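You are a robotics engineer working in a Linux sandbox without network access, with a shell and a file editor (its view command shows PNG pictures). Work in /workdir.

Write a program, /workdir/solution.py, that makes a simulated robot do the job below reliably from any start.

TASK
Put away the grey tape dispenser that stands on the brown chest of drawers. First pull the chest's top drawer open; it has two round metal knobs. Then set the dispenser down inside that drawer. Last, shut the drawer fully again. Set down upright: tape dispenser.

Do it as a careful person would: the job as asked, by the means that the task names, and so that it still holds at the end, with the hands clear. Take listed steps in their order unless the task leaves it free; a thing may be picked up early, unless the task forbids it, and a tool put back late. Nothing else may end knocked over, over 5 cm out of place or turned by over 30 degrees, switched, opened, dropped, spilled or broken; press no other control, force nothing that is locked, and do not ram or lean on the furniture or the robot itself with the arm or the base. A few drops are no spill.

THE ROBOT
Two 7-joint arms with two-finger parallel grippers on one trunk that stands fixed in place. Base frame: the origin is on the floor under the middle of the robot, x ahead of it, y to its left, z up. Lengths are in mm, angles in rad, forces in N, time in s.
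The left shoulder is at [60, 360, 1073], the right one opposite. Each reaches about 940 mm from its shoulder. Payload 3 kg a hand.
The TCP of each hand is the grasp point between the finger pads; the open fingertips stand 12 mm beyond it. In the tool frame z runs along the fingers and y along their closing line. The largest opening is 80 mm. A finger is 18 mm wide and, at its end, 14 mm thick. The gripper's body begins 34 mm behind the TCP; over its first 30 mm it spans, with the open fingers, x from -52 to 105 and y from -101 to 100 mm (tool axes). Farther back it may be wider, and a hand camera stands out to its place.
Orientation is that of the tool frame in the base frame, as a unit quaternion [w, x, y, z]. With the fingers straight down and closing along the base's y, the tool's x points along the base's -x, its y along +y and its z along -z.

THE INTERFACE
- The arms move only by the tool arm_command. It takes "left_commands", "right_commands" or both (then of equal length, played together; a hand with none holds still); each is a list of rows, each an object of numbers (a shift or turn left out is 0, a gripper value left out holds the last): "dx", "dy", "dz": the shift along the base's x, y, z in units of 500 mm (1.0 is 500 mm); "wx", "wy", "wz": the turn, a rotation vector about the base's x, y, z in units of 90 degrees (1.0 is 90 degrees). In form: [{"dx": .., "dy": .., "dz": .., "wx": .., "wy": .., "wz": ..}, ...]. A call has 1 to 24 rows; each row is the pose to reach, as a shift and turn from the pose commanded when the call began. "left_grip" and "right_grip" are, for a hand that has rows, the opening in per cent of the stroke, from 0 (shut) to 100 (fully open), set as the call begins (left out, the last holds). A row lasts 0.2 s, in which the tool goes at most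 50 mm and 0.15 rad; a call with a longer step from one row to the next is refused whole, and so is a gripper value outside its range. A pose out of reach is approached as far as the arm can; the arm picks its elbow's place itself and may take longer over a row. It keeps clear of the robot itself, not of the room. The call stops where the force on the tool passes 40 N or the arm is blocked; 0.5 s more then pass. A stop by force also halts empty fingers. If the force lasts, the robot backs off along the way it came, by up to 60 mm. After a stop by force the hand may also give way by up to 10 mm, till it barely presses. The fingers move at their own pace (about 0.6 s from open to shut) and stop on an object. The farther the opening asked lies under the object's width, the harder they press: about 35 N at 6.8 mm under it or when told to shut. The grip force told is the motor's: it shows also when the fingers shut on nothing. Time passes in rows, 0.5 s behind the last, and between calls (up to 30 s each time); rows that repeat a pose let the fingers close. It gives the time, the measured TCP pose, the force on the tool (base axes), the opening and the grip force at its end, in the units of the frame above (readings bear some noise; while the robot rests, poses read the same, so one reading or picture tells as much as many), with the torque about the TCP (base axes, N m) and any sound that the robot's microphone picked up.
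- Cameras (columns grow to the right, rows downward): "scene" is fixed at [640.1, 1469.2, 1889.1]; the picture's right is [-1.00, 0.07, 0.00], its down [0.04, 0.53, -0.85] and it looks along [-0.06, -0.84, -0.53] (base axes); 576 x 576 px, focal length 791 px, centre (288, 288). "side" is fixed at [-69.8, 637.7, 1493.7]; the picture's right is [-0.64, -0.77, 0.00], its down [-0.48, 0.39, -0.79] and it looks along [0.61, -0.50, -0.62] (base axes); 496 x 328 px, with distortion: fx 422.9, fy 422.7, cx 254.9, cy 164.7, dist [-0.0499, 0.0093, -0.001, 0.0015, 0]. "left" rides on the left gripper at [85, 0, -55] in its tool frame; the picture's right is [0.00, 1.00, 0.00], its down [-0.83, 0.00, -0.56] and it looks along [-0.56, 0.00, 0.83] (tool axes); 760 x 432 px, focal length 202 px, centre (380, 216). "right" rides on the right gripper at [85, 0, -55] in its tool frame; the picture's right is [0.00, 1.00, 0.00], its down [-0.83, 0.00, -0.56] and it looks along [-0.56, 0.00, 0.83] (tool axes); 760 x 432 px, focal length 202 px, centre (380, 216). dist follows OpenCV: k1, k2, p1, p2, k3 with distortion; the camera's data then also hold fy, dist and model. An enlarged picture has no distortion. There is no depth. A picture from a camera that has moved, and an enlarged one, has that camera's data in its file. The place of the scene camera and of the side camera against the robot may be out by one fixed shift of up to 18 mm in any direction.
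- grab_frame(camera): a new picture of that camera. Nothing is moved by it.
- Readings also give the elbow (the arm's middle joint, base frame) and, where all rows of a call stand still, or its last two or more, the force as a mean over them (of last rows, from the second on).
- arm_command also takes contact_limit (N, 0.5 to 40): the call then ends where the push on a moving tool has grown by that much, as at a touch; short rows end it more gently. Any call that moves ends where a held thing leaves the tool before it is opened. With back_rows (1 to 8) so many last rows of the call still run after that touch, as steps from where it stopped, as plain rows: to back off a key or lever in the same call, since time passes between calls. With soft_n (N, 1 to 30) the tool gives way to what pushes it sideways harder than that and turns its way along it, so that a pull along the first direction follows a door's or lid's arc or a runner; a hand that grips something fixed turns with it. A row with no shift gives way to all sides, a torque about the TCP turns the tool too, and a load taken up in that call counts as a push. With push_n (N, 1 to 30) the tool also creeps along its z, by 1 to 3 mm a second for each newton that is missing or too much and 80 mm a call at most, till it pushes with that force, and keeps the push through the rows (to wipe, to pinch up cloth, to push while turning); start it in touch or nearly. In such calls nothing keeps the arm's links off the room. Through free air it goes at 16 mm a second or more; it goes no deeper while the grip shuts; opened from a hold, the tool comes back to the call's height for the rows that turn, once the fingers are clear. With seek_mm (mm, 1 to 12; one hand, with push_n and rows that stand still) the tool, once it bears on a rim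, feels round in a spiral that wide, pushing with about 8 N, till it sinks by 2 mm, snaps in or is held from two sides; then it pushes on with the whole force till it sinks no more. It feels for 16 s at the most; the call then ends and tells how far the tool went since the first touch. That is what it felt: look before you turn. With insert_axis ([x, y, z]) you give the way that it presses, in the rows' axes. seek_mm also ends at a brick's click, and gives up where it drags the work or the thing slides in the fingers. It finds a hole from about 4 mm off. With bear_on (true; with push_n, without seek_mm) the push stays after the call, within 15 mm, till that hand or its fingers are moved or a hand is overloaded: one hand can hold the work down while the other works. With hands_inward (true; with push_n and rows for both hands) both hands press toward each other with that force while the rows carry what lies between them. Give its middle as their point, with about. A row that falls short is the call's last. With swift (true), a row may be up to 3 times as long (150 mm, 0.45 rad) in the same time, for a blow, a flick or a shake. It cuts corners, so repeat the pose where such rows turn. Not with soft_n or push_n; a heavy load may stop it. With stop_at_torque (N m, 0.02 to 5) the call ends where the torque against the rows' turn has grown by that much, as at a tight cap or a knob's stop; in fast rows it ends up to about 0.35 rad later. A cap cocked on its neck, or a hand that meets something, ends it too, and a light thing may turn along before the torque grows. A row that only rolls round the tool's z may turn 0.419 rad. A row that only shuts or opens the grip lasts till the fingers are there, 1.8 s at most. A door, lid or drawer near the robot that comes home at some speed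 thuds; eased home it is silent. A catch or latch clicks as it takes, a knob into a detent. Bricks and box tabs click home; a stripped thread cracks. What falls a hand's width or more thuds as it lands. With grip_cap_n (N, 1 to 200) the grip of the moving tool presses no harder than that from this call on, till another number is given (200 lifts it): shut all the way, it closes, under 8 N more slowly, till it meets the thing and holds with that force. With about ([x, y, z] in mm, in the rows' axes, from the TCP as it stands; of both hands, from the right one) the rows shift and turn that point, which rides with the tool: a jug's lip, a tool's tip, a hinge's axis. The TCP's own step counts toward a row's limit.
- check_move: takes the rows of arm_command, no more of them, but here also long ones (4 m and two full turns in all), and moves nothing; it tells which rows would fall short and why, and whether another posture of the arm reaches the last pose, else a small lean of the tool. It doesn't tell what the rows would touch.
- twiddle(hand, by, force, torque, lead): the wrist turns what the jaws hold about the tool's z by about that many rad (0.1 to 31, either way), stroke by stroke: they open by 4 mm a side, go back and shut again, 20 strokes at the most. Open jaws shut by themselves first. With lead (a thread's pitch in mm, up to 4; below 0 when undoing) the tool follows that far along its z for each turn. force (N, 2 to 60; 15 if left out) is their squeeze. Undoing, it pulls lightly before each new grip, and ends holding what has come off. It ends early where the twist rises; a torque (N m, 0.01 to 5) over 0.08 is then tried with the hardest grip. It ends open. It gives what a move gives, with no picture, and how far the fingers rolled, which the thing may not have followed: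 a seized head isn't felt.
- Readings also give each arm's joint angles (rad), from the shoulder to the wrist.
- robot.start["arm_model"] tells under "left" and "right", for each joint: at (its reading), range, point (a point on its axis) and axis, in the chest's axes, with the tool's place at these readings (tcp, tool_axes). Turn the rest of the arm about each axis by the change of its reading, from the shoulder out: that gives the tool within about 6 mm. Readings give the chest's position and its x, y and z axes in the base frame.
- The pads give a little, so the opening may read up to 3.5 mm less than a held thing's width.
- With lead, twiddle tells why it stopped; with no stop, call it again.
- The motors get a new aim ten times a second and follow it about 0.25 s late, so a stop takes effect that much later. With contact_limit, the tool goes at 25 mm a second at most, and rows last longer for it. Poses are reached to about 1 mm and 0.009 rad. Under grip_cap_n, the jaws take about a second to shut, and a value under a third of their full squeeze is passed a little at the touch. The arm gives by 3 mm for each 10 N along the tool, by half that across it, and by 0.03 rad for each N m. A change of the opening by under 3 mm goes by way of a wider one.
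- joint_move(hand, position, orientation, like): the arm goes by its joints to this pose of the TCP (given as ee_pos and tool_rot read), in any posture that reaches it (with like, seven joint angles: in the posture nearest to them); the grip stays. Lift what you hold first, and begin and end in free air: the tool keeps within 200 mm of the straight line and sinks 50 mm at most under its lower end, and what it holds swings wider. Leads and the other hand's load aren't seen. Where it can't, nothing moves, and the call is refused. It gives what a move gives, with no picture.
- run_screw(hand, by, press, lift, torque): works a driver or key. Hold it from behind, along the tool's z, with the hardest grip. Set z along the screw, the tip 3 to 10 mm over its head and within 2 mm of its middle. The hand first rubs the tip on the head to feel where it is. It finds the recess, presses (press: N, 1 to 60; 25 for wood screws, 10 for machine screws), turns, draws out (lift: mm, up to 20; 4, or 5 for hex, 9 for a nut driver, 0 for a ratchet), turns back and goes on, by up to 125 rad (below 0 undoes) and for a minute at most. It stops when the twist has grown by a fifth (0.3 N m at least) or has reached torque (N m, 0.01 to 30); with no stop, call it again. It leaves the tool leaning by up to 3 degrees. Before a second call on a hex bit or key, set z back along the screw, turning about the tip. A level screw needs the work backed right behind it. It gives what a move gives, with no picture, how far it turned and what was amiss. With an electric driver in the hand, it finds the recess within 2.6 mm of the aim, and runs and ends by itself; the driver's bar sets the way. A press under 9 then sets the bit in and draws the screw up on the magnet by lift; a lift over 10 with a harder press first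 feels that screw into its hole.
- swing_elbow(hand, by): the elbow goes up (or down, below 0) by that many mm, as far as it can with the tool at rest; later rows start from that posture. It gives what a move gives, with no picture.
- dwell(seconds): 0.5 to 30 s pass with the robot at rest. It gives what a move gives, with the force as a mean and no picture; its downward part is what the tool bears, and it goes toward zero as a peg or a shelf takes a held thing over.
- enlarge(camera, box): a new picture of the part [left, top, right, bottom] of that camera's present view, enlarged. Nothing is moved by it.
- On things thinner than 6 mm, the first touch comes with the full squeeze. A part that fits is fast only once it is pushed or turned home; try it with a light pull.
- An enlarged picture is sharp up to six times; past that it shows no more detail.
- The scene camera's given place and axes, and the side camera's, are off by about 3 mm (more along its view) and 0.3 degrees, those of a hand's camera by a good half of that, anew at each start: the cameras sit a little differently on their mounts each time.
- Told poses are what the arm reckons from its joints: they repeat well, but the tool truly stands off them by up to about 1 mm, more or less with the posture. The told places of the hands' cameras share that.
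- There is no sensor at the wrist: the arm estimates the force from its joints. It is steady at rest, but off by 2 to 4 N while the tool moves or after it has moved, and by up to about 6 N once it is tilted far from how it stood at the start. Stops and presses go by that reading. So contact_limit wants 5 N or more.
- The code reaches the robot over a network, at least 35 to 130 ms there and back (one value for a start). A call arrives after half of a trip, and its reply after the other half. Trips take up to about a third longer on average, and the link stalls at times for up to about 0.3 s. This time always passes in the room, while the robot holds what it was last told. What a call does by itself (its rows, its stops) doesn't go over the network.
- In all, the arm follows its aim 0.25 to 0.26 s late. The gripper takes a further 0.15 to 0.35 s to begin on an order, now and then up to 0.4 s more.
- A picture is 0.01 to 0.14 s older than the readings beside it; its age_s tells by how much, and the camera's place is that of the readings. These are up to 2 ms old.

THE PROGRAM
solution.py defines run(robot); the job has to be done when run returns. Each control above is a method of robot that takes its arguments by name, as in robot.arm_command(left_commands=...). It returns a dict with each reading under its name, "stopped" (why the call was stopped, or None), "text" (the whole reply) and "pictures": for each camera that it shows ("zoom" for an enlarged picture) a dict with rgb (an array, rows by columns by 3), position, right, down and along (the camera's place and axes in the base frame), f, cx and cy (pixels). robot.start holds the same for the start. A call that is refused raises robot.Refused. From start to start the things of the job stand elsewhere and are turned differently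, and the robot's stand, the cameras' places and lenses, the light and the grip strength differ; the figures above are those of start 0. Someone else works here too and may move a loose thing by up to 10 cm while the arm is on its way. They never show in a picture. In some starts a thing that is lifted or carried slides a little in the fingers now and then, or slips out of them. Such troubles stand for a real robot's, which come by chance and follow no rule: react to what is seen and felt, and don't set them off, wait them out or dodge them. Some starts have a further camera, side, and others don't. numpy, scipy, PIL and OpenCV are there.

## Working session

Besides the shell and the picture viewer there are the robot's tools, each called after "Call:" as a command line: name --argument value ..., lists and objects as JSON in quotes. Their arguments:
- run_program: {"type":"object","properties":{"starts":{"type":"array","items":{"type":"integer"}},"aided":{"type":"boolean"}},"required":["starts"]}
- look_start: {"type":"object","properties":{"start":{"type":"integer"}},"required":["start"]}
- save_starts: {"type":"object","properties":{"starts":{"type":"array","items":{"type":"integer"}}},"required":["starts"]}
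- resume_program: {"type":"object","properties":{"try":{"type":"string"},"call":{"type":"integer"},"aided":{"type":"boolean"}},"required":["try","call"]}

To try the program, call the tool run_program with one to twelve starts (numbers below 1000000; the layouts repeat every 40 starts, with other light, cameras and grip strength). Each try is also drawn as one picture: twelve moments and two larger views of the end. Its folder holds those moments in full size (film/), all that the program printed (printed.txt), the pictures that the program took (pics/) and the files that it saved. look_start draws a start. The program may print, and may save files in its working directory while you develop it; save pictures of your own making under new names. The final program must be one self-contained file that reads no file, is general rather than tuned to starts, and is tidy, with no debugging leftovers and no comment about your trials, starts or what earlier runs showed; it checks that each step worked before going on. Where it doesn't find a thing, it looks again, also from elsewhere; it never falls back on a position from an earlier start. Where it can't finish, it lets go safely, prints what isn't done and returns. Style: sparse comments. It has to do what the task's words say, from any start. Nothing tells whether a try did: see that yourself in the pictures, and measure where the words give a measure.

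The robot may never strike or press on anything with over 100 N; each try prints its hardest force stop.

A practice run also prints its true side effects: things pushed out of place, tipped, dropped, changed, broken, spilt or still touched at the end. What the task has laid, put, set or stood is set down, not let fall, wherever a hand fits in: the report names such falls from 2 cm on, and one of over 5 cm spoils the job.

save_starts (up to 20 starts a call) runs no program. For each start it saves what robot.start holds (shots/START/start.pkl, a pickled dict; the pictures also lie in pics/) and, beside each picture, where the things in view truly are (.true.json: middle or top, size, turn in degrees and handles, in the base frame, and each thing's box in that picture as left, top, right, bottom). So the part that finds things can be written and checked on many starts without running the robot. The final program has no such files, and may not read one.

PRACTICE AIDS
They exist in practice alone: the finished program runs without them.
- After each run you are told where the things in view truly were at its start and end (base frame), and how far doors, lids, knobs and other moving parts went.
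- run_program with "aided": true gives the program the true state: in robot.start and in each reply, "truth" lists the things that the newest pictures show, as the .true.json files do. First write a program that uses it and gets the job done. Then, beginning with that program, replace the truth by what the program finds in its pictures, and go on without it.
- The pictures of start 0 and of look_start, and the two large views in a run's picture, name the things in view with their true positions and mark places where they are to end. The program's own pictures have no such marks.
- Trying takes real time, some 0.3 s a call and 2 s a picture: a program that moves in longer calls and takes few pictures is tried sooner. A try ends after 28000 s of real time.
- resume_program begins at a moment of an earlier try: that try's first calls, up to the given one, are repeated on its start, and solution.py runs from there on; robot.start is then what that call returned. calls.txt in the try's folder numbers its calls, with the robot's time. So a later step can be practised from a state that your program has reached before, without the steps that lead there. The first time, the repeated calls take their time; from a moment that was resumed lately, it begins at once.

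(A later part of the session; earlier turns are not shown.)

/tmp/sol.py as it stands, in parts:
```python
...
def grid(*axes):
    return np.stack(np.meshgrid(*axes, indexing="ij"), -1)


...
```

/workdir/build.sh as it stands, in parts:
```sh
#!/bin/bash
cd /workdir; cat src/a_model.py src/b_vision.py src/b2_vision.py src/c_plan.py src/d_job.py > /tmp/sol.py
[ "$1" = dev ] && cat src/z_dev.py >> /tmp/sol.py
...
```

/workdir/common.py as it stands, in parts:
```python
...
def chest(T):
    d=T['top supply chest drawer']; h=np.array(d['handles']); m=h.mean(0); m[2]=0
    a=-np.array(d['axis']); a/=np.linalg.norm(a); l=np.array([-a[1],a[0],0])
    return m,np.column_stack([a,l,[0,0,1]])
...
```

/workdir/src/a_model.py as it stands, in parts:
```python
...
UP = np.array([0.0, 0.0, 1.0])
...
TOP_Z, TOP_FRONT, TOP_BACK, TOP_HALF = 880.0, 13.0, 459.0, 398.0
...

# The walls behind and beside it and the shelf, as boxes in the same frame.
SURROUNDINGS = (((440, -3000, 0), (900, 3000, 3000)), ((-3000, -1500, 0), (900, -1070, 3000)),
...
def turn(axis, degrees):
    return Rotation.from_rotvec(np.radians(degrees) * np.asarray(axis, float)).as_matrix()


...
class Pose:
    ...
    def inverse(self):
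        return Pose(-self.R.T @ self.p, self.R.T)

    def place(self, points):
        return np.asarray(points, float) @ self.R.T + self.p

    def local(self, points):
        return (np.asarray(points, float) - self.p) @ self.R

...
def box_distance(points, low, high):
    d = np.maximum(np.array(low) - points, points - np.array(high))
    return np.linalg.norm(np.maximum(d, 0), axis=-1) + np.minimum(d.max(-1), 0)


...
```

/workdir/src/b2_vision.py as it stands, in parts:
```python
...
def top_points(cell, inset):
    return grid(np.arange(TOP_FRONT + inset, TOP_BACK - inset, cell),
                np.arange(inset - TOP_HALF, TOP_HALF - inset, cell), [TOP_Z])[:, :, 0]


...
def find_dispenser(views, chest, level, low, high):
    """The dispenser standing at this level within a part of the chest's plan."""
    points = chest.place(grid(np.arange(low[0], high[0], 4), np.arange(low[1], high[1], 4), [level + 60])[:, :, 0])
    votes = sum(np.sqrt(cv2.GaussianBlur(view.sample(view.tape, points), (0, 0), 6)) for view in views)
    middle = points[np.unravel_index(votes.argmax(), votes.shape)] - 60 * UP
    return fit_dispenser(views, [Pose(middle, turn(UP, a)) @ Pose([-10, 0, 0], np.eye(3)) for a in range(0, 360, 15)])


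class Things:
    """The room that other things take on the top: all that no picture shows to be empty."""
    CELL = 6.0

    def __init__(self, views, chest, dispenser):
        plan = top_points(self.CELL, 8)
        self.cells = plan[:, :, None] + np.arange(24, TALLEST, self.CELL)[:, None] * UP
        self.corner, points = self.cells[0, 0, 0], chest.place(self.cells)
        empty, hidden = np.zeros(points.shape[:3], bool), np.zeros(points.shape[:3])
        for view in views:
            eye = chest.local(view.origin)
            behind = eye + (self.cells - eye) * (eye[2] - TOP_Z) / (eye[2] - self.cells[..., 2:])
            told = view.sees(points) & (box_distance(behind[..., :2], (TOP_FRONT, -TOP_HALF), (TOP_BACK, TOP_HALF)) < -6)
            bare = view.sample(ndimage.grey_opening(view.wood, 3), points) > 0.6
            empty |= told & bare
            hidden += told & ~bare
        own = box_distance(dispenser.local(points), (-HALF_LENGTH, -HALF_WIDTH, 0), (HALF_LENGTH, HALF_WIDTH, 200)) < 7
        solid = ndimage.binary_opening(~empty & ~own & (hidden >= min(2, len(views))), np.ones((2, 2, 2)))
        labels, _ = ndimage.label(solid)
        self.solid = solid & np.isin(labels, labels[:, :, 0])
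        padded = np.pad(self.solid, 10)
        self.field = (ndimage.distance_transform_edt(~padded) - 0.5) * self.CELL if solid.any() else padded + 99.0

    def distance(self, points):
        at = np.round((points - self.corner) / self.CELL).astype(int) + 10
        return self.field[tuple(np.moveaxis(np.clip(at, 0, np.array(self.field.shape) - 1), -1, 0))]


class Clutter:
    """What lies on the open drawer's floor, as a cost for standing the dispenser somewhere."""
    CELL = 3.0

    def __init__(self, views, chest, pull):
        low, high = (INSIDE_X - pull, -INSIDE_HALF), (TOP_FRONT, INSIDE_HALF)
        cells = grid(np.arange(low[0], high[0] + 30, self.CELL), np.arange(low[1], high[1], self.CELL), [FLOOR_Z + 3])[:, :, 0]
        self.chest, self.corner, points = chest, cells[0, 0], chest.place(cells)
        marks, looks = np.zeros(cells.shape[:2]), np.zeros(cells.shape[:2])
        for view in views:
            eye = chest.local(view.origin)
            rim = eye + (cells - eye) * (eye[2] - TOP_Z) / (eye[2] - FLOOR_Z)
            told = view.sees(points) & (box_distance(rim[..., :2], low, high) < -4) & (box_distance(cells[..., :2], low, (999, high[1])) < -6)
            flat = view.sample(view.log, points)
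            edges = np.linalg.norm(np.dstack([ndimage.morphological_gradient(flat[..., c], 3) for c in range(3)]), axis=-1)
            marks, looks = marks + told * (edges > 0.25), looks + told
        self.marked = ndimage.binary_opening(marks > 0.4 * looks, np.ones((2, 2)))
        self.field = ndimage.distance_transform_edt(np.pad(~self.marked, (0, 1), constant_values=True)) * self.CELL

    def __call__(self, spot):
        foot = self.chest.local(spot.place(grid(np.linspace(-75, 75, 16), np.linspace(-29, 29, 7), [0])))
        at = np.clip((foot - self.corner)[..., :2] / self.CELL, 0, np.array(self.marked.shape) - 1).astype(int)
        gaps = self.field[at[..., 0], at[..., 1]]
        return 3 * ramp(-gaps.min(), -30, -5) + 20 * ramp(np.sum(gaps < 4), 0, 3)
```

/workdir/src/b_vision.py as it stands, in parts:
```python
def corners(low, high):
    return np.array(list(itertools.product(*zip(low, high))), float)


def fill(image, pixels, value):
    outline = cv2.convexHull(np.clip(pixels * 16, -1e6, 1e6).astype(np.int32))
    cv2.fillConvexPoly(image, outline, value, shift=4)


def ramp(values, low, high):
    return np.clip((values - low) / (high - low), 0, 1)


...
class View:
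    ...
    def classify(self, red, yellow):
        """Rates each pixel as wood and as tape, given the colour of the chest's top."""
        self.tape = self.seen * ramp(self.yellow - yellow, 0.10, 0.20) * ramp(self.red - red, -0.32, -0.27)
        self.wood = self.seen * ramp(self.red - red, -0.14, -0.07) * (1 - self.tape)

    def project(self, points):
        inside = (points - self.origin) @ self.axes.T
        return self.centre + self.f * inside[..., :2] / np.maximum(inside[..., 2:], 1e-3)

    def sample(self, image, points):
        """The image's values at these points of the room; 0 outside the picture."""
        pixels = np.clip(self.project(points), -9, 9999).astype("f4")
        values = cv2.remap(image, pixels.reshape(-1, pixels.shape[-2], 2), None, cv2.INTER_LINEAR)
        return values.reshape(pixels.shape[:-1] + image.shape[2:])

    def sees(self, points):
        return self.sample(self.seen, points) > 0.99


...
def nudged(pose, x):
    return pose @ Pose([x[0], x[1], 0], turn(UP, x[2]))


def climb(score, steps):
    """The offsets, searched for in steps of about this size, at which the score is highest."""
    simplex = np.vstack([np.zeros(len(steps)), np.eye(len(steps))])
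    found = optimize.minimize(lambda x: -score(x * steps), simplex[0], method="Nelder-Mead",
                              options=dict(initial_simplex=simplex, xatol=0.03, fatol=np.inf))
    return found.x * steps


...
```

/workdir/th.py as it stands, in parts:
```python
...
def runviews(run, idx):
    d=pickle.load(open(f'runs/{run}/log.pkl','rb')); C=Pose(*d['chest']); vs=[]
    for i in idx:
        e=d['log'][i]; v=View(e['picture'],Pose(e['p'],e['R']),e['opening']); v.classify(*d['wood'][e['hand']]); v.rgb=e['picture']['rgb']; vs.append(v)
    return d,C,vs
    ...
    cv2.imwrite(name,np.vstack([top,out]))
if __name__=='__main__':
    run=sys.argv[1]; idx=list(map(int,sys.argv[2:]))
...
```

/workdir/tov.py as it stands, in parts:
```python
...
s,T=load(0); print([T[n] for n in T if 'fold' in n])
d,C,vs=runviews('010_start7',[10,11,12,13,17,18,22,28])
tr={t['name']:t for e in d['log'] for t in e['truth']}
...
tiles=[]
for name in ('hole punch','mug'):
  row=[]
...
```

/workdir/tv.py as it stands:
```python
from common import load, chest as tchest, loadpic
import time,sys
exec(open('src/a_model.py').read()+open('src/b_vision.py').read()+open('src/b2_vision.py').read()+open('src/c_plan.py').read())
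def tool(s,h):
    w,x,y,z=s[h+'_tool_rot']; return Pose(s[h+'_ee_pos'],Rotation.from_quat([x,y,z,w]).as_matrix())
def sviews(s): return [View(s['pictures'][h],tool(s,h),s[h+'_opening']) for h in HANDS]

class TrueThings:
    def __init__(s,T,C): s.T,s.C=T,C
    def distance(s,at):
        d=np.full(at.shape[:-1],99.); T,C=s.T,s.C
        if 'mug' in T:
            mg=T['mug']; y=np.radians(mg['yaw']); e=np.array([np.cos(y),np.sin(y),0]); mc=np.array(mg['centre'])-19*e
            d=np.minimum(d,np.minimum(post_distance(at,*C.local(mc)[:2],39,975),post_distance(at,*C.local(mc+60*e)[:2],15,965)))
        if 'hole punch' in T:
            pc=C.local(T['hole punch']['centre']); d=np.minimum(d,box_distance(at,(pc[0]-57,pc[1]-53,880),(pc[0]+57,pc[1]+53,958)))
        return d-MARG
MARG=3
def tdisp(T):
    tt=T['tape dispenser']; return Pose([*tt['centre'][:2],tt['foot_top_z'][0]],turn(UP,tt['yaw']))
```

View /workdir/pics/ov.png

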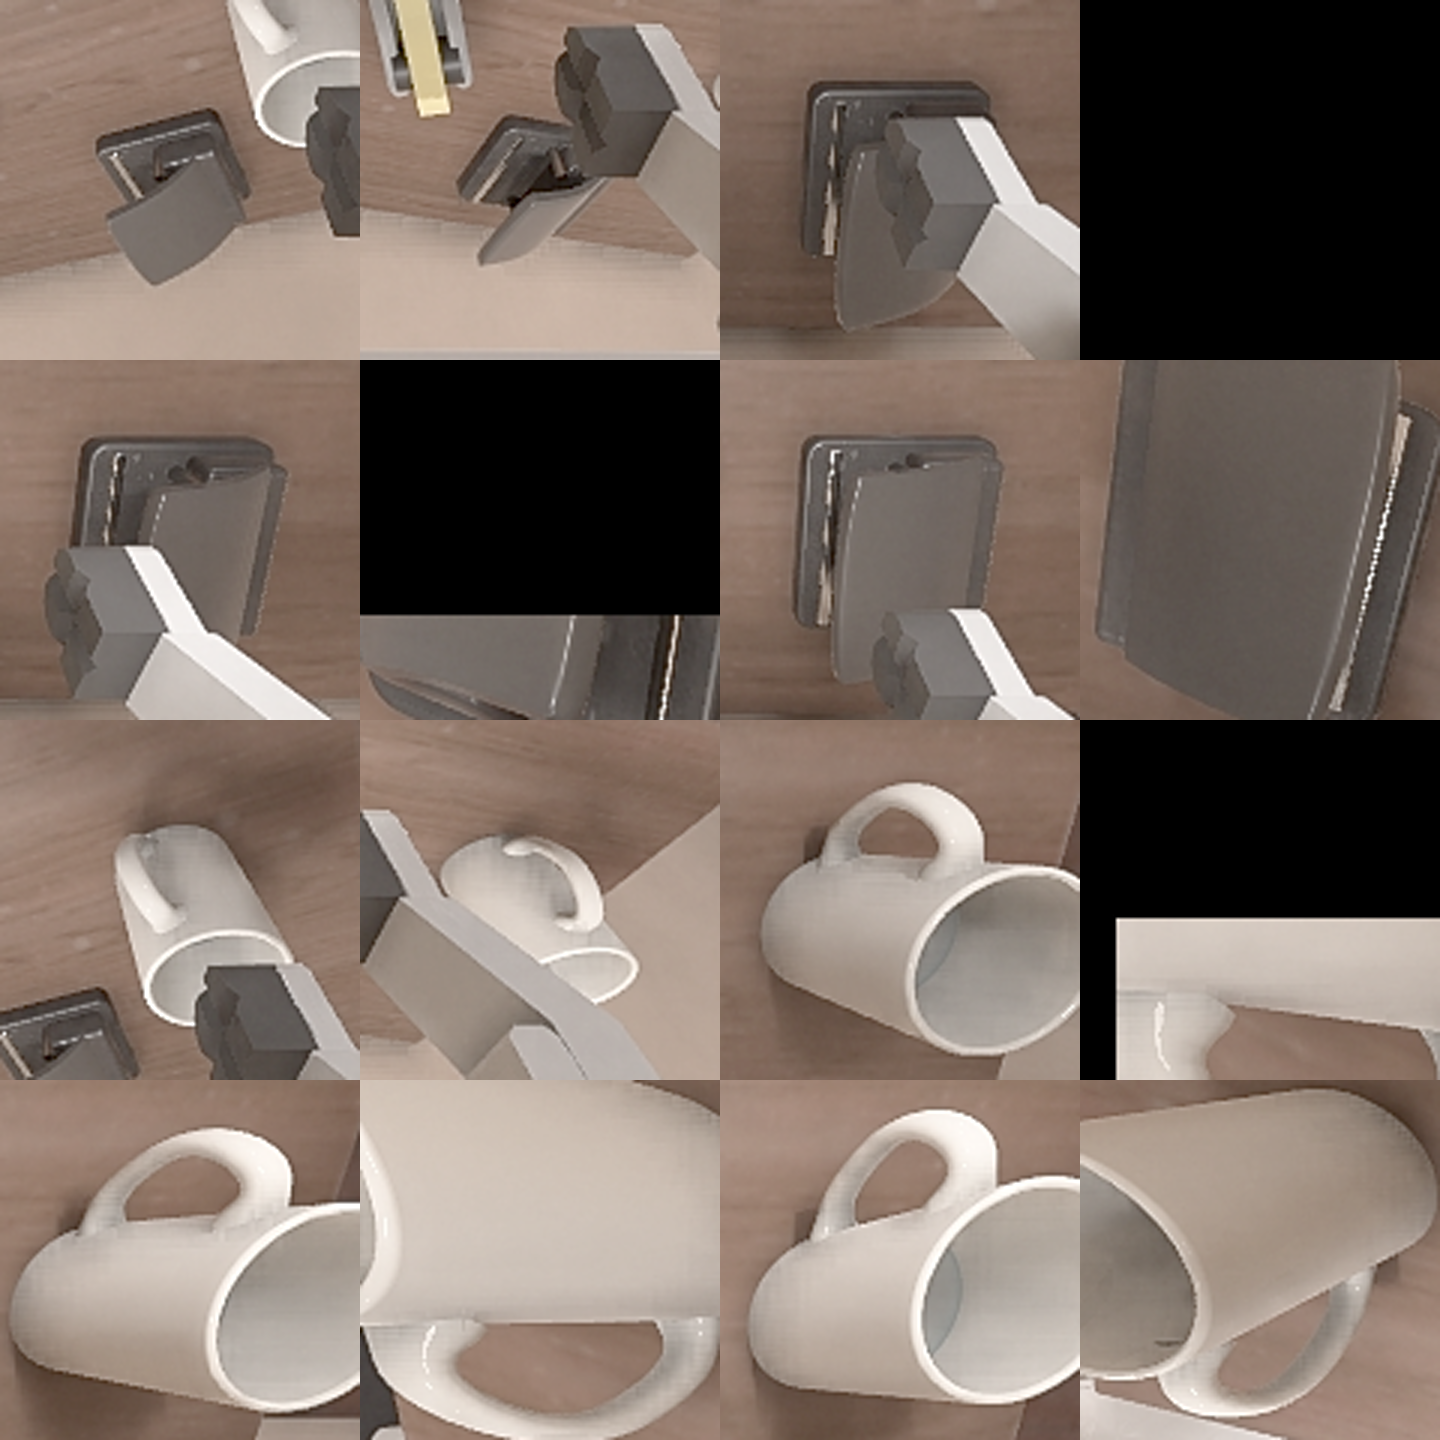

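```bash
cd /workdir && cp -r src /tmp/src_v1 && python - <<'EOF'
import re
p='src/a_model.py'; s=open(p).read()
s=s.replace('''# The walls behind''','''# Mug, hole punch and cloth, by the shade they show in, as boxes in their own frames.
THINGS = {"pale": [((-x, -y, 0), (x, y, 95)) for x, y in ((39, 14), (34, 25), (25, 34), (14, 39))] + [((39, -6, 20), (77, 6, 85))],
          "dark": [((-57, -52, 0), (57, 52, 18)), ((-55, 15, 18), (55, 52, 50)), ((-55, -15, 45), (55, 15, 66)),
                   ((-55, -45, 62), (55, -15, 78))],
          "green": [((-81, -84, 0), (81, 84, 21))]}

# The walls behind''')
open(p,'w').write(s)
p='src/b2_vision.py'; s=open(p).read()
a=s.index('class Things:'); b=s.index('class Clutter:')
s=s[:a]+'''def shade_gains(view, chest, dispenser):
    """For each shade, how far each pixel speaks for a thing of that shade on the top."""
    points, grey = chest.place(top_points(10, 10)), view.log.mean(-1)
    light = grey - np.median(view.sample(grey, points)[view.sees(points)])
    top = np.zeros(grey.shape, "f4")
    for patch in chest.place(top_points(20, 12) [:, :, None] + corners((-10, -10, 0), (10, 10, 0))).reshape(-1, 8, 3):
        if view.sees(patch).any():
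            fill(top, view.project(patch), 1)
    free = view.seen.copy()
    fill(free, view.project(dispenser.place(corners((-80, -34, 0), (80, 34, 66)))), 0)
    plain = free * top * (1 - view.wood - view.tape) * (1 - view.green)
    shades = dict(pale=plain * ramp(light, 0.2, 0.5), dark=plain * ramp(-light, -0.1, 0.2), green=free * view.green)
    return {name: shade - 0.7 * free * top * view.wood for name, shade in shades.items()}


def fit_thing(views, gains, chest, boxes):
    """Where on the top this shape covers the most gain, and the mean gain that it covers."""
    parts = [corners(*box) for box in boxes]
    size = np.vstack(parts).max(0)

    def covered(pose):
        total = np.zeros(2)
        for view, gain in zip(views, gains):
            image = np.zeros(gain.shape, np.uint8)
            for part in parts:
                fill(image, view.project(pose.place(part)), 1)
            area = np.clip((pose.p - view.origin) @ view.axes[2] / view.f, 0, None) ** 2
            total += area * cv2.countNonZero(image) * np.array([cv2.mean(gain, image)[0], cv2.mean(view.seen, image)[0]])
        return total

    points = chest.place(top_points(6, 10))
    votes = sum(view.sample(gain, points + z * UP) for view, gain in zip(views, gains) for z in np.linspace(0.2, 0.8, 4) * size[2])
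    middle = points[np.unravel_index(cv2.GaussianBlur(votes, (0, 0), size[1] / 12).argmax(), votes.shape)]
    pose = Pose(middle, chest.R)
    for step in (12, 4):
        pose = max((nudged(pose, (0, 0, a)) for a in range(0, 360, 15)), key=lambda pose: covered(pose)[0])
        pose = nudged(pose, climb(lambda x: covered(nudged(pose, x))[0], step * np.ones(3)))
    gain, area = covered(pose)
    return pose, gain / max(area, 2000)


class Things:
    """The other things on the top."""

    def __init__(self, views, chest, dispenser):
        gains = [shade_gains(view, chest, dispenser) for view in views]
        self.fits = {shade: fit_thing(views, [gain[shade] for gain in gains], chest, boxes) for shade, boxes in THINGS.items()}
        self.found = [(chest.inverse() @ pose, THINGS[shade]) for shade, (pose, fit) in self.fits.items() if fit > 0.1]

    def distance(self, points):
        nearest = np.full(points.shape[:-1], 999.0)
        for pose, boxes in self.found:
            at = pose.local(points)
            near = np.abs(at).max(-1) < 220
            nearest[near] = np.minimum.reduce([nearest[near]] + [box_distance(at[near], *box) for box in boxes])
        return nearest


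'''+s[b:]
open(p,'w').write(s)
p='src/b_vision.py'; s=open(p).read()
s=s.replace('''        self.wood = self.seen * ramp(self.red - red, -0.14, -0.07) * (1 - self.tape)
''','''        self.wood = self.seen * ramp(self.red - red, -0.14, -0.07) * (1 - self.tape)
        self.green = self.seen * ramp(red - self.red, 0.5, 0.7)
''')
open(p,'w').write(s)
EOF
cat > tth.py <<'EOF'
from th import *
np.set_printoptions(suppress=True,precision=0,linewidth=200)
NAMES=dict(pale='mug',dark='hole punch',green='folded cleaning cloth')
def report(tag,vs,C,T):
    D,fit=find_dispenser(vs,C,TOP_Z,(TOP_FRONT,-TOP_HALF),(TOP_BACK,TOP_HALF)); t=time.time()
    th=Things(vs,C,D); o=f'{tag} {time.time()-t:.1f}s'
    for sh,(pose,fit) in th.fits.items():
        t=T.get(NAMES[sh])
        if t:
            tp=Pose([*t['centre'][:2],880],turn(UP,t['yaw']))
            if sh=='pale': tp=nudged(tp,(-19,0,0))
            e=tp.inverse()@pose; o+=f' | {sh} {e.p[:2]} {e.heading if sh!="green" else (e.heading+45)%90-45:4.0f} fit {fit:.2f}'
        else: o+=f' | {sh} ? {C.local(pose.p)[:2]} fit {fit:.2f}'
    print(o,flush=True)
if __name__=='__main__':
  for run,idxs in (('010_start7',[(10,11,12),(15,16,17),(20,21,22)]),('010_start1',[(8,9,10)]),('010_start0',[(8,9,10)]),('010_start9',[(8,9,10)]),('009_start2',[(8,9,10)])):
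    for idx in idxs:
        d,C,vs=runviews(run,idx); T={t['name']:t for e in d['log'] for t in e['truth']}
        report(run,vs,C,T)
EOF
python tth.py; grep -c . runs/010_start9/printed.txt; grep -n "view#\|^\*" runs/010_start9/printed.txt | cut -c1-150 | sed -n 15,45p
```

```text
010_start7 0.6s | pale [-2.  1.] -159 fit 0.38 | dark [8. 1.]   -1 fit 0.32 | green [-6.  5.]    5 fit 0.57
010_start7 0.6s | pale [-1. -0.] -152 fit 0.35 | dark [ 6. -6.]   -5 fit 0.30 | green [-7.  5.]    4 fit 0.60
010_start7 0.6s | pale [-0.  0.] -150 fit 0.41 | dark [ 4. -0.]   -2 fit 0.37 | green [-4.  6.]    4 fit 0.56
010_start1 0.6s | pale [-4.  2.] -178 fit 0.63 | dark [16. -4.]   -3 fit 0.31 | green ? [ 252. -262.] fit 0.29
010_start0 0.6s | pale [-5. -0.]    3 fit 0.59 | dark [12. -3.]   -2 fit 0.34 | green [-9.  9.]    4 fit 0.64
010_start9 0.6s | pale [-7. -3.] -158 fit 0.26 | dark [10. -5.]   -2 fit 0.37 | green [2. 8.]    5 fit 0.16
009_start2 0.7s | pale [-2. -6.] -126 fit 0.94 | dark [ 6. -1.]    2 fit 0.29 | green [11.  6.]    6 fit 0.37
121
30:* spot_knob [449.64, -182.88, 767.83] 0.1s
32:  49.3 view#7 right ([814.0, 73.0, 916.0], -19.0, 0, [880.0, 952.0])
33:* spot_knob None 0.0s
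34:* pass_knob <[ 448.4 -185.1  771. ] 45.0> 0.2s
38:  53.0 view#8 right ([814.0, 73.0, 916.0], -19.0, 0, [880.0, 952.0])
40:  55.3 view#9 right ([814.0, 73.0, 916.0], -19.0, 0, [880.0, 952.0])
41:* fit_dispenser (<[814.3  73.2 880. ] -17.5>, 0.84) 0.2s
43:  58.0 view#10 right ([814.0, 73.0, 916.0], -19.0, 0, [880.0, 952.0])
44:* fit_dispenser (<[814.2  73.3 880. ] -17.5>, 0.85) 0.2s
45:* carry_options () 0.1s
46:* slide_options (11, (16.06, right, [-0.19, 0.64, 0.94, 1.64, -0.86, 0.7, -1.68], Grip(lean=20, x=-65, z=35, flipped=True, roll=22), <[799.2  25.6 
48:  64.8 view#11 right ([814.0, 73.0, 916.0], -19.0, 0, [880.0, 952.0])
49:* fit_dispenser (<[814.7  71.5 880. ] -18.6>, 0.92) 0.1s
51:  67.2 view#12 right ([802.0, -20.0, 916.0], -18.0, 0, [880.0, 952.0])
52:* fit_dispenser (<[984.4  13.8 880. ] 69.7>, 0.00) 0.1s
59:  75.5 view#13 right ([802.0, -20.0, 916.0], -18.0, 0, [880.0, 952.0])
61:  78.4 view#14 right ([802.0, -20.0, 916.0], -18.0, 0, [880.0, 952.0])
62:* fit_dispenser (<[802.6 -20.9 880. ] -17.4>, 0.84) 0.2s
64:  81.0 view#15 right ([802.0, -20.0, 916.0], -18.0, 0, [880.0, 952.0])
65:* fit_dispenser (<[802.5 -20.4 880. ] -17.6>, 0.85) 0.2s
66:* carry_options (7, (5.79, right, [-0.26, 0.86, 1.15, 1.4, -1.21, 1.24, -1.82], Grip(lean=25, x=10, z=39, flipped=True, roll=0), <[ 717.5 -202.4  7
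69:  92.5 view#16 right ([802.0, -20.0, 916.0], -18.0, 0, [880.0, 952.0])
70:* fit_dispenser (<[803.2 -21.  880. ] -17.3>, 0.90) 0.1s
72:  94.9 view#17 right ([802.0, -20.0, 916.0], -18.0, 0, [880.0, 952.0])
73:* fit_dispenser (<[802.7 -21.2 880. ] -18.1>, 0.89) 0.1s
77:  101.7 view#18 right ([802.0, -21.0, 959.0], -18.0, 0, [922.0, 995.0])
79:  105.5 view#19 right ([717.0, -201.0, 960.0], -60.0, 0, [923.0, 996.0])
81:  109.8 view#20 right ([717.0, -201.0, 785.0], -60.0, 0, [748.0, 821.0])
87:  119.3 view#21 right ([717.0, -201.0, 751.0], -60.0, 0, [715.0, 787.0])
88:* fit_dispenser (<[ 717.3 -201.7  715. ] -59.3>, 0.84) 0.0s
91:  124.2 view#22 right ([717.0, -201.0, 751.0], -60.0, 0, [715.0, 787.0])
```

```bash
cd /workdir && python - <<'EOF'
p='src/a_model.py'; s=open(p).read()
a=s.index('THINGS = {'); b=s.index('          "dark"')
s=s[:a]+'''THINGS = {"pale": [((-x, -y, 0), (x, y, 95)) for x, y in ((39, 12), (33, 23), (23, 33), (12, 39))]
          + [((x0, -6, z0), (x1, 6, z1)) for x0, x1, z0, z1 in ((39, 68, 73, 82), (67, 77, 45, 76), (56, 68, 33, 45), (39, 56, 22, 33))],
'''+s[b:]
open(p,'w').write(s)
EOF
cat > tov.py <<'EOF'
from tth import *
rows=[]
for run,idx in (('010_start7',(10,11,12)),('010_start9',(8,9,10)),('009_start2',(8,9,10))):
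    d,C,vs=runviews(run,idx); T={t['name']:t for e in d['log'] for t in e['truth']}
    D,fit=find_dispenser(vs,C,TOP_Z,(TOP_FRONT,-TOP_HALF),(TOP_BACK,TOP_HALF)); report(run,vs,C,T)
    t=T['mug']; tp=nudged(Pose([*t['centre'][:2],880],turn(UP,t['yaw'])),(-19,0,0))
    row=[]
    for v in vs:
        g=shade_gains(v,C,D); x,y=v.project(tp.p+50*UP).astype(int); S=4
        crop=lambda im:cv2.resize(cv2.copyMakeBorder(im,200,200,200,200,cv2.BORDER_CONSTANT)[y+200-60:y+200+60,x+200-60:x+200+60],None,fx=2,fy=2,interpolation=cv2.INTER_NEAREST)
        a=crop(v.rgb).copy(); b=crop(np.dstack([(128+127*g['pale']).astype('u1')]*3)).copy()
        for box in THINGS['pale']:
            h=cv2.convexHull(((v.project(tp.place(corners(*box)))-(x-60,y-60)+.5)*2).astype(np.int32)); cv2.polylines(b,[h],True,(255,0,0),1)
        row+=[a,b]
    rows.append(np.hstack(row))
cv2.imwrite('pics/ov.png',np.vstack(rows)[...,::-1])
EOF
python tov.py
```

```text
010_start7 0.7s | pale [-2.  2.]    2 fit 0.41 | dark [8. 1.]   -1 fit 0.32 | green [-6.  5.]    5 fit 0.57
010_start9 0.7s | pale [-7. -1.]    2 fit 0.27 | dark [10. -5.]   -2 fit 0.37 | green [2. 8.]    5 fit 0.16
009_start2 0.7s | pale [-2. -4.]  176 fit 0.93 | dark [ 6. -1.]    2 fit 0.29 | green [11.  6.]    6 fit 0.37Traceback (most recent call last):
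  File "/workdir/tov.py", line 11, in <module>
    a=crop(v.rgb).copy(); b=crop(np.dstack([(128+127*g['pale']).astype('u1')]*3)).copy()
      ~~~~^^^^^^^
  File "/workdir/tov.py", line 10, in <lambda>
    crop=lambda im:cv2.resize(cv2.copyMakeBorder(im,200,200,200,200,cv2.BORDER_CONSTANT)[y+200-60:y+200+60,x+200-60:x+200+60],None,fx=2,fy=2,interpolation=cv2.INTER_NEAREST)
                   ~~~~~~~~~~^^^^^^^^^^^^^^^^^^^^^^^^^^^^^^^^^^^^^^^^^^^^^^^^^^^^^^^^^^^^^^^^^^^^^^^^^^^^^^^^^^^^^^^^^^^^^^^^^^^^^^^^^^^^^^^^^^^^^^^^^^^^^^^^^^^^^^^^^^^^^^^^
cv2.error: OpenCV(4.12.0) /io/opencv/modules/imgproc/src/resize.cpp:4208: error: (-215:Assertion failed) !ssize.empty() in function 'resize'
```

View /workdir/pics/ov.png

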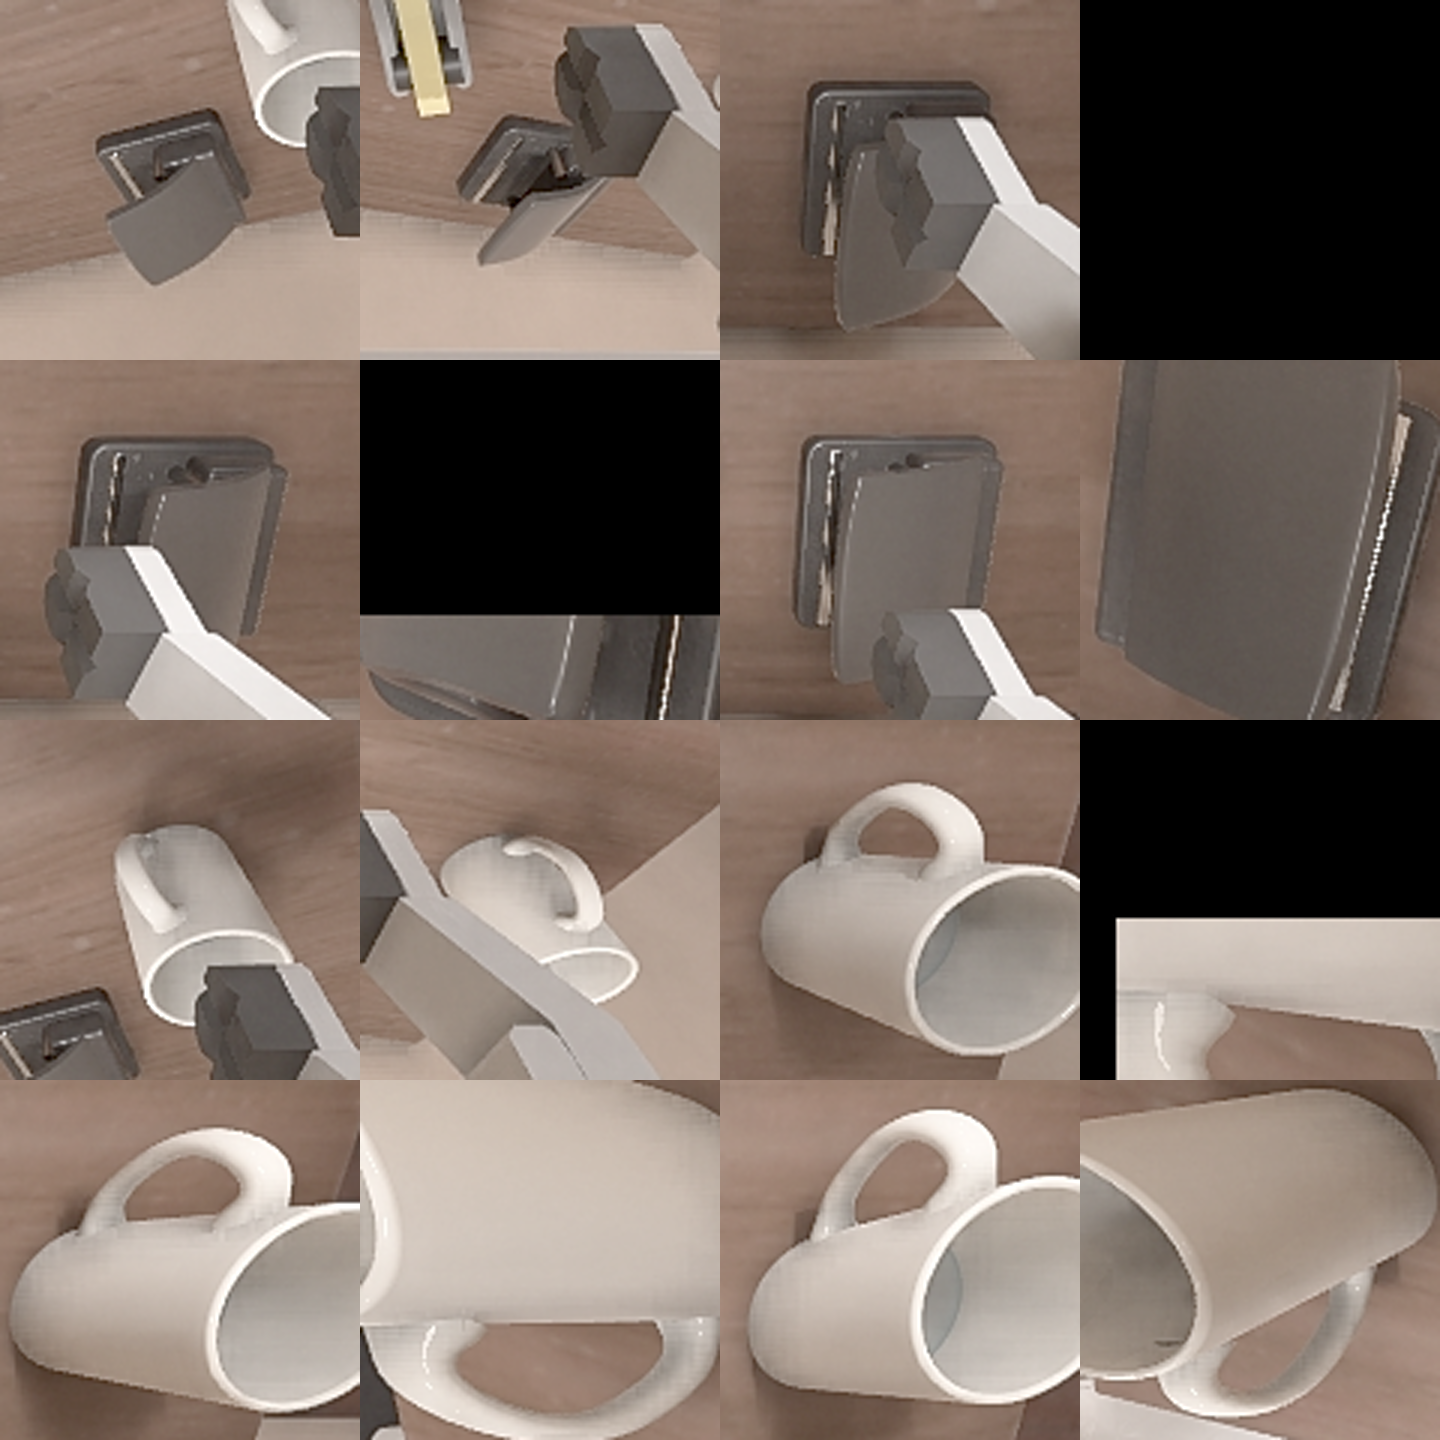

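```bash
cd /workdir && grep -n "view#\|^\* fit\|^\* carry" runs/009_start2/printed.txt | cut -c1-100 | sed -n 8,18p; python - <<'EOF'
s=open('tov.py').read()
s=s.replace("x,y=v.project(tp.p+50*UP).astype(int)","x,y=np.clip(v.project(tp.p+50*UP),-100,(860,532)).astype(int)").replace("('009_start2',(8,9,10))","('010_start1',(8,9,10)),('010_start0',(8,9,10))")
open('tov.py','w').write(s)
EOF
python tov.py
```

```text
34:* fit_dispenser (<[ 752.4 -163.8  880. ] -33.5>, 0.69) 0.1s
37:  61.0 view#7 right ([751.0, -163.0, 916.0], -33.0, 0, [880.0, 952.0])
38:* fit_dispenser (<[ 751.9 -162.7  880. ] -32.1>, 0.75) 0.2s
39:* carry_options (8, (3.36, right, [0.35, 0.41, -0.1, 1.54, 0.04, 1.2, 0.8], Grip(lean=0, x=10, z=
41:  71.4 view#8 right ([751.0, -163.0, 916.0], -33.0, 0, [880.0, 952.0])
42:* fit_dispenser (<[ 751.8 -163.2  880. ] -33.3>, 0.85) 0.1s
44:  73.9 view#9 right ([751.0, -163.0, 916.0], -33.0, 0, [880.0, 952.0])
45:* fit_dispenser (<[ 750.6 -163.2  880. ] -33.3>, 0.89) 0.1s
49:  80.7 view#10 right ([751.0, -164.0, 961.0], -33.0, 0, [925.0, 998.0])
52:  87.7 view#11 right ([497.0, 110.0, 961.0], -29.0, 1, [924.0, 998.0])
54:  92.1 view#12 right ([497.0, 111.0, 786.0], -29.0, 0, [749.0, 822.0])
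010_start7 0.6s | pale [-2.  2.]    2 fit 0.41 | dark [8. 1.]   -1 fit 0.32 | green [-6.  5.]    5 fit 0.57
010_start9 0.7s | pale [-7. -1.]    2 fit 0.27 | dark [10. -5.]   -2 fit 0.37 | green [2. 8.]    5 fit 0.16
010_start1 0.6s | pale [-4.  2.]   -1 fit 0.66 | dark [16. -4.]   -3 fit 0.31 | green ? [ 252. -262.] fit 0.29
010_start0 0.6s | pale [-3.  1.]    0 fit 0.69 | dark [12. -3.]   -2 fit 0.34 | green [-9.  9.]    4 fit 0.64
```

View /workdir/pics/ov.png

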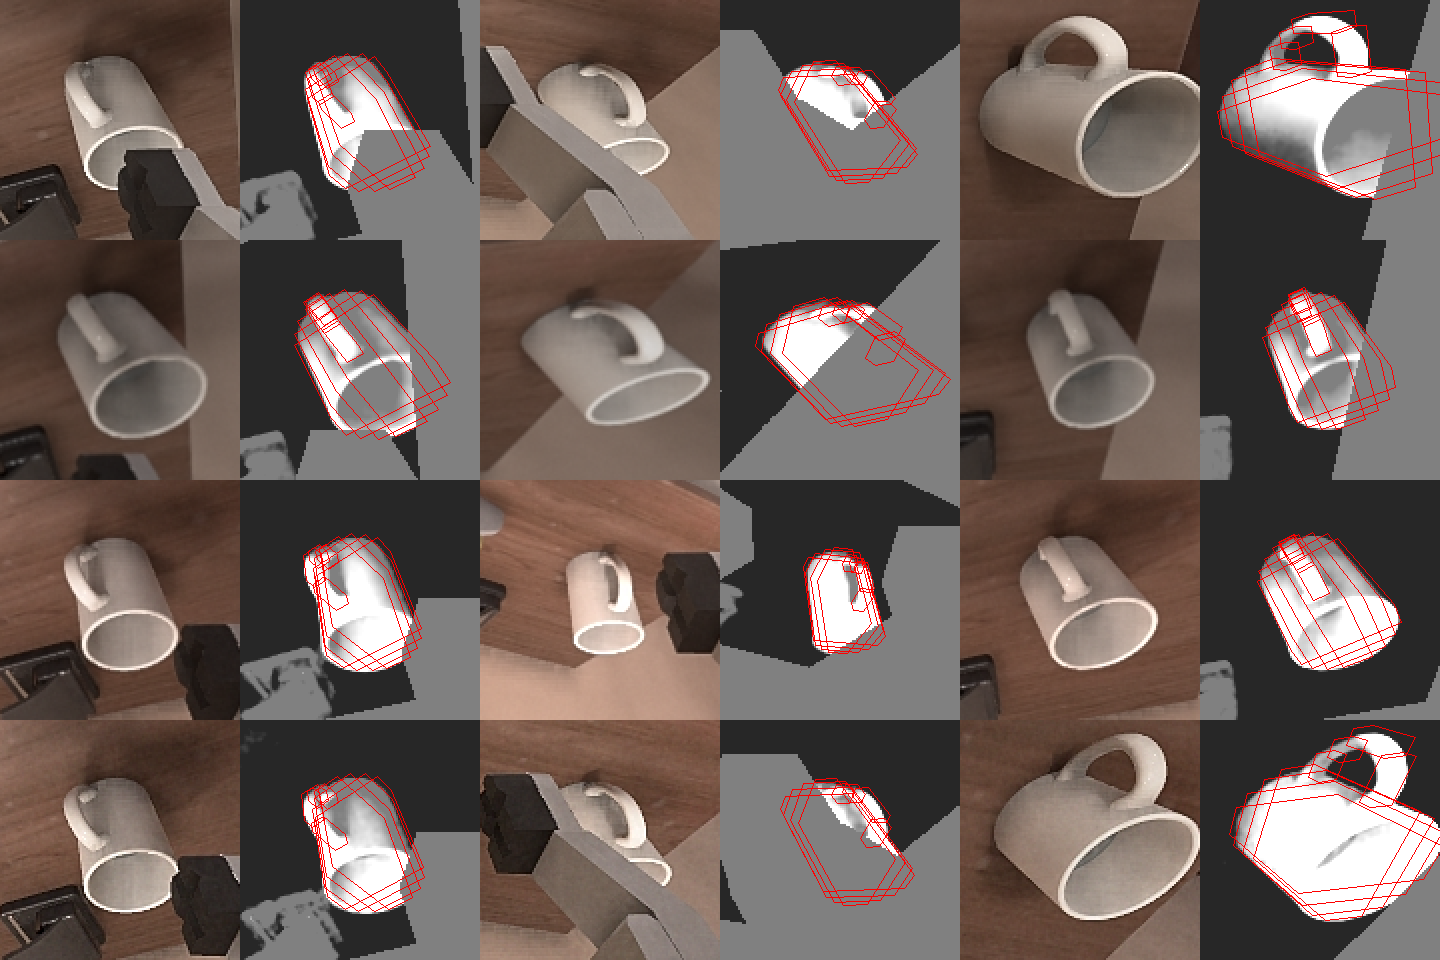

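```bash
cd /workdir && cat > tov.py <<'EOF'
from tth import *
np.set_printoptions(precision=2)
rows=[]
for run,idx in (('010_start7',(10,11,12)),('010_start9',(8,9,10)),('010_start1',(8,9,10)),('010_start0',(8,9,10))):
    d,C,vs=runviews(run,idx); T={t['name']:t for e in d['log'] for t in e['truth']}
    D,fit=find_dispenser(vs,C,TOP_Z,(TOP_FRONT,-TOP_HALF),(TOP_BACK,TOP_HALF))
    t=T['hole punch']; tp=Pose([*t['centre'][:2],880],turn(UP,t['yaw']))
    row=[]
    for v,i in zip(vs,idx):
        w=d['wood'][d['log'][i]['hand']]
        pts=C.place(grid(np.arange(190,300,5),np.arange(-320,-220,5),[900])[:,:,0]); ok=v.sees(pts)
        if ok.any(): print(run,'cloth',np.percentile(w[0]-v.sample(v.red,pts)[ok],[5,50,95]))
        g=shade_gains(v,C,D); x,y=np.clip(v.project(tp.p+40*UP),-100,(860,532)).astype(int); S=4
        crop=lambda im:cv2.resize(cv2.copyMakeBorder(im,200,200,200,200,cv2.BORDER_CONSTANT)[y+200-40:y+200+40,x+200-40:x+200+40],None,fx=3,fy=3,interpolation=cv2.INTER_NEAREST)
        a=crop(v.rgb).copy(); b=crop(np.dstack([(128+127*g['dark']).astype('u1')]*3)).copy()
        for box in THINGS['dark']:
            h=cv2.convexHull(((v.project(tp.place(corners(*box)))-(x-40,y-40)+.5)*3).astype(np.int32)); cv2.polylines(a,[h],True,(255,255,0),1)
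        row+=[a,b]
    rows.append(np.hstack(row))
cv2.imwrite('pics/ov.png',np.vstack(rows)[...,::-1])
EOF
python tov.py
```

```text
010_start7 cloth [0.62 0.65 0.69]
010_start7 cloth [0.64 0.69 0.73]
010_start9 cloth [0.42 0.58 0.61]
010_start9 cloth [0.49 0.57 0.59]
010_start1 cloth [0.57 0.61 0.64]
010_start1 cloth [0.58 0.6  0.63]
010_start0 cloth [0.63 0.66 0.69]
010_start0 cloth [0.67 0.72 0.76]
```

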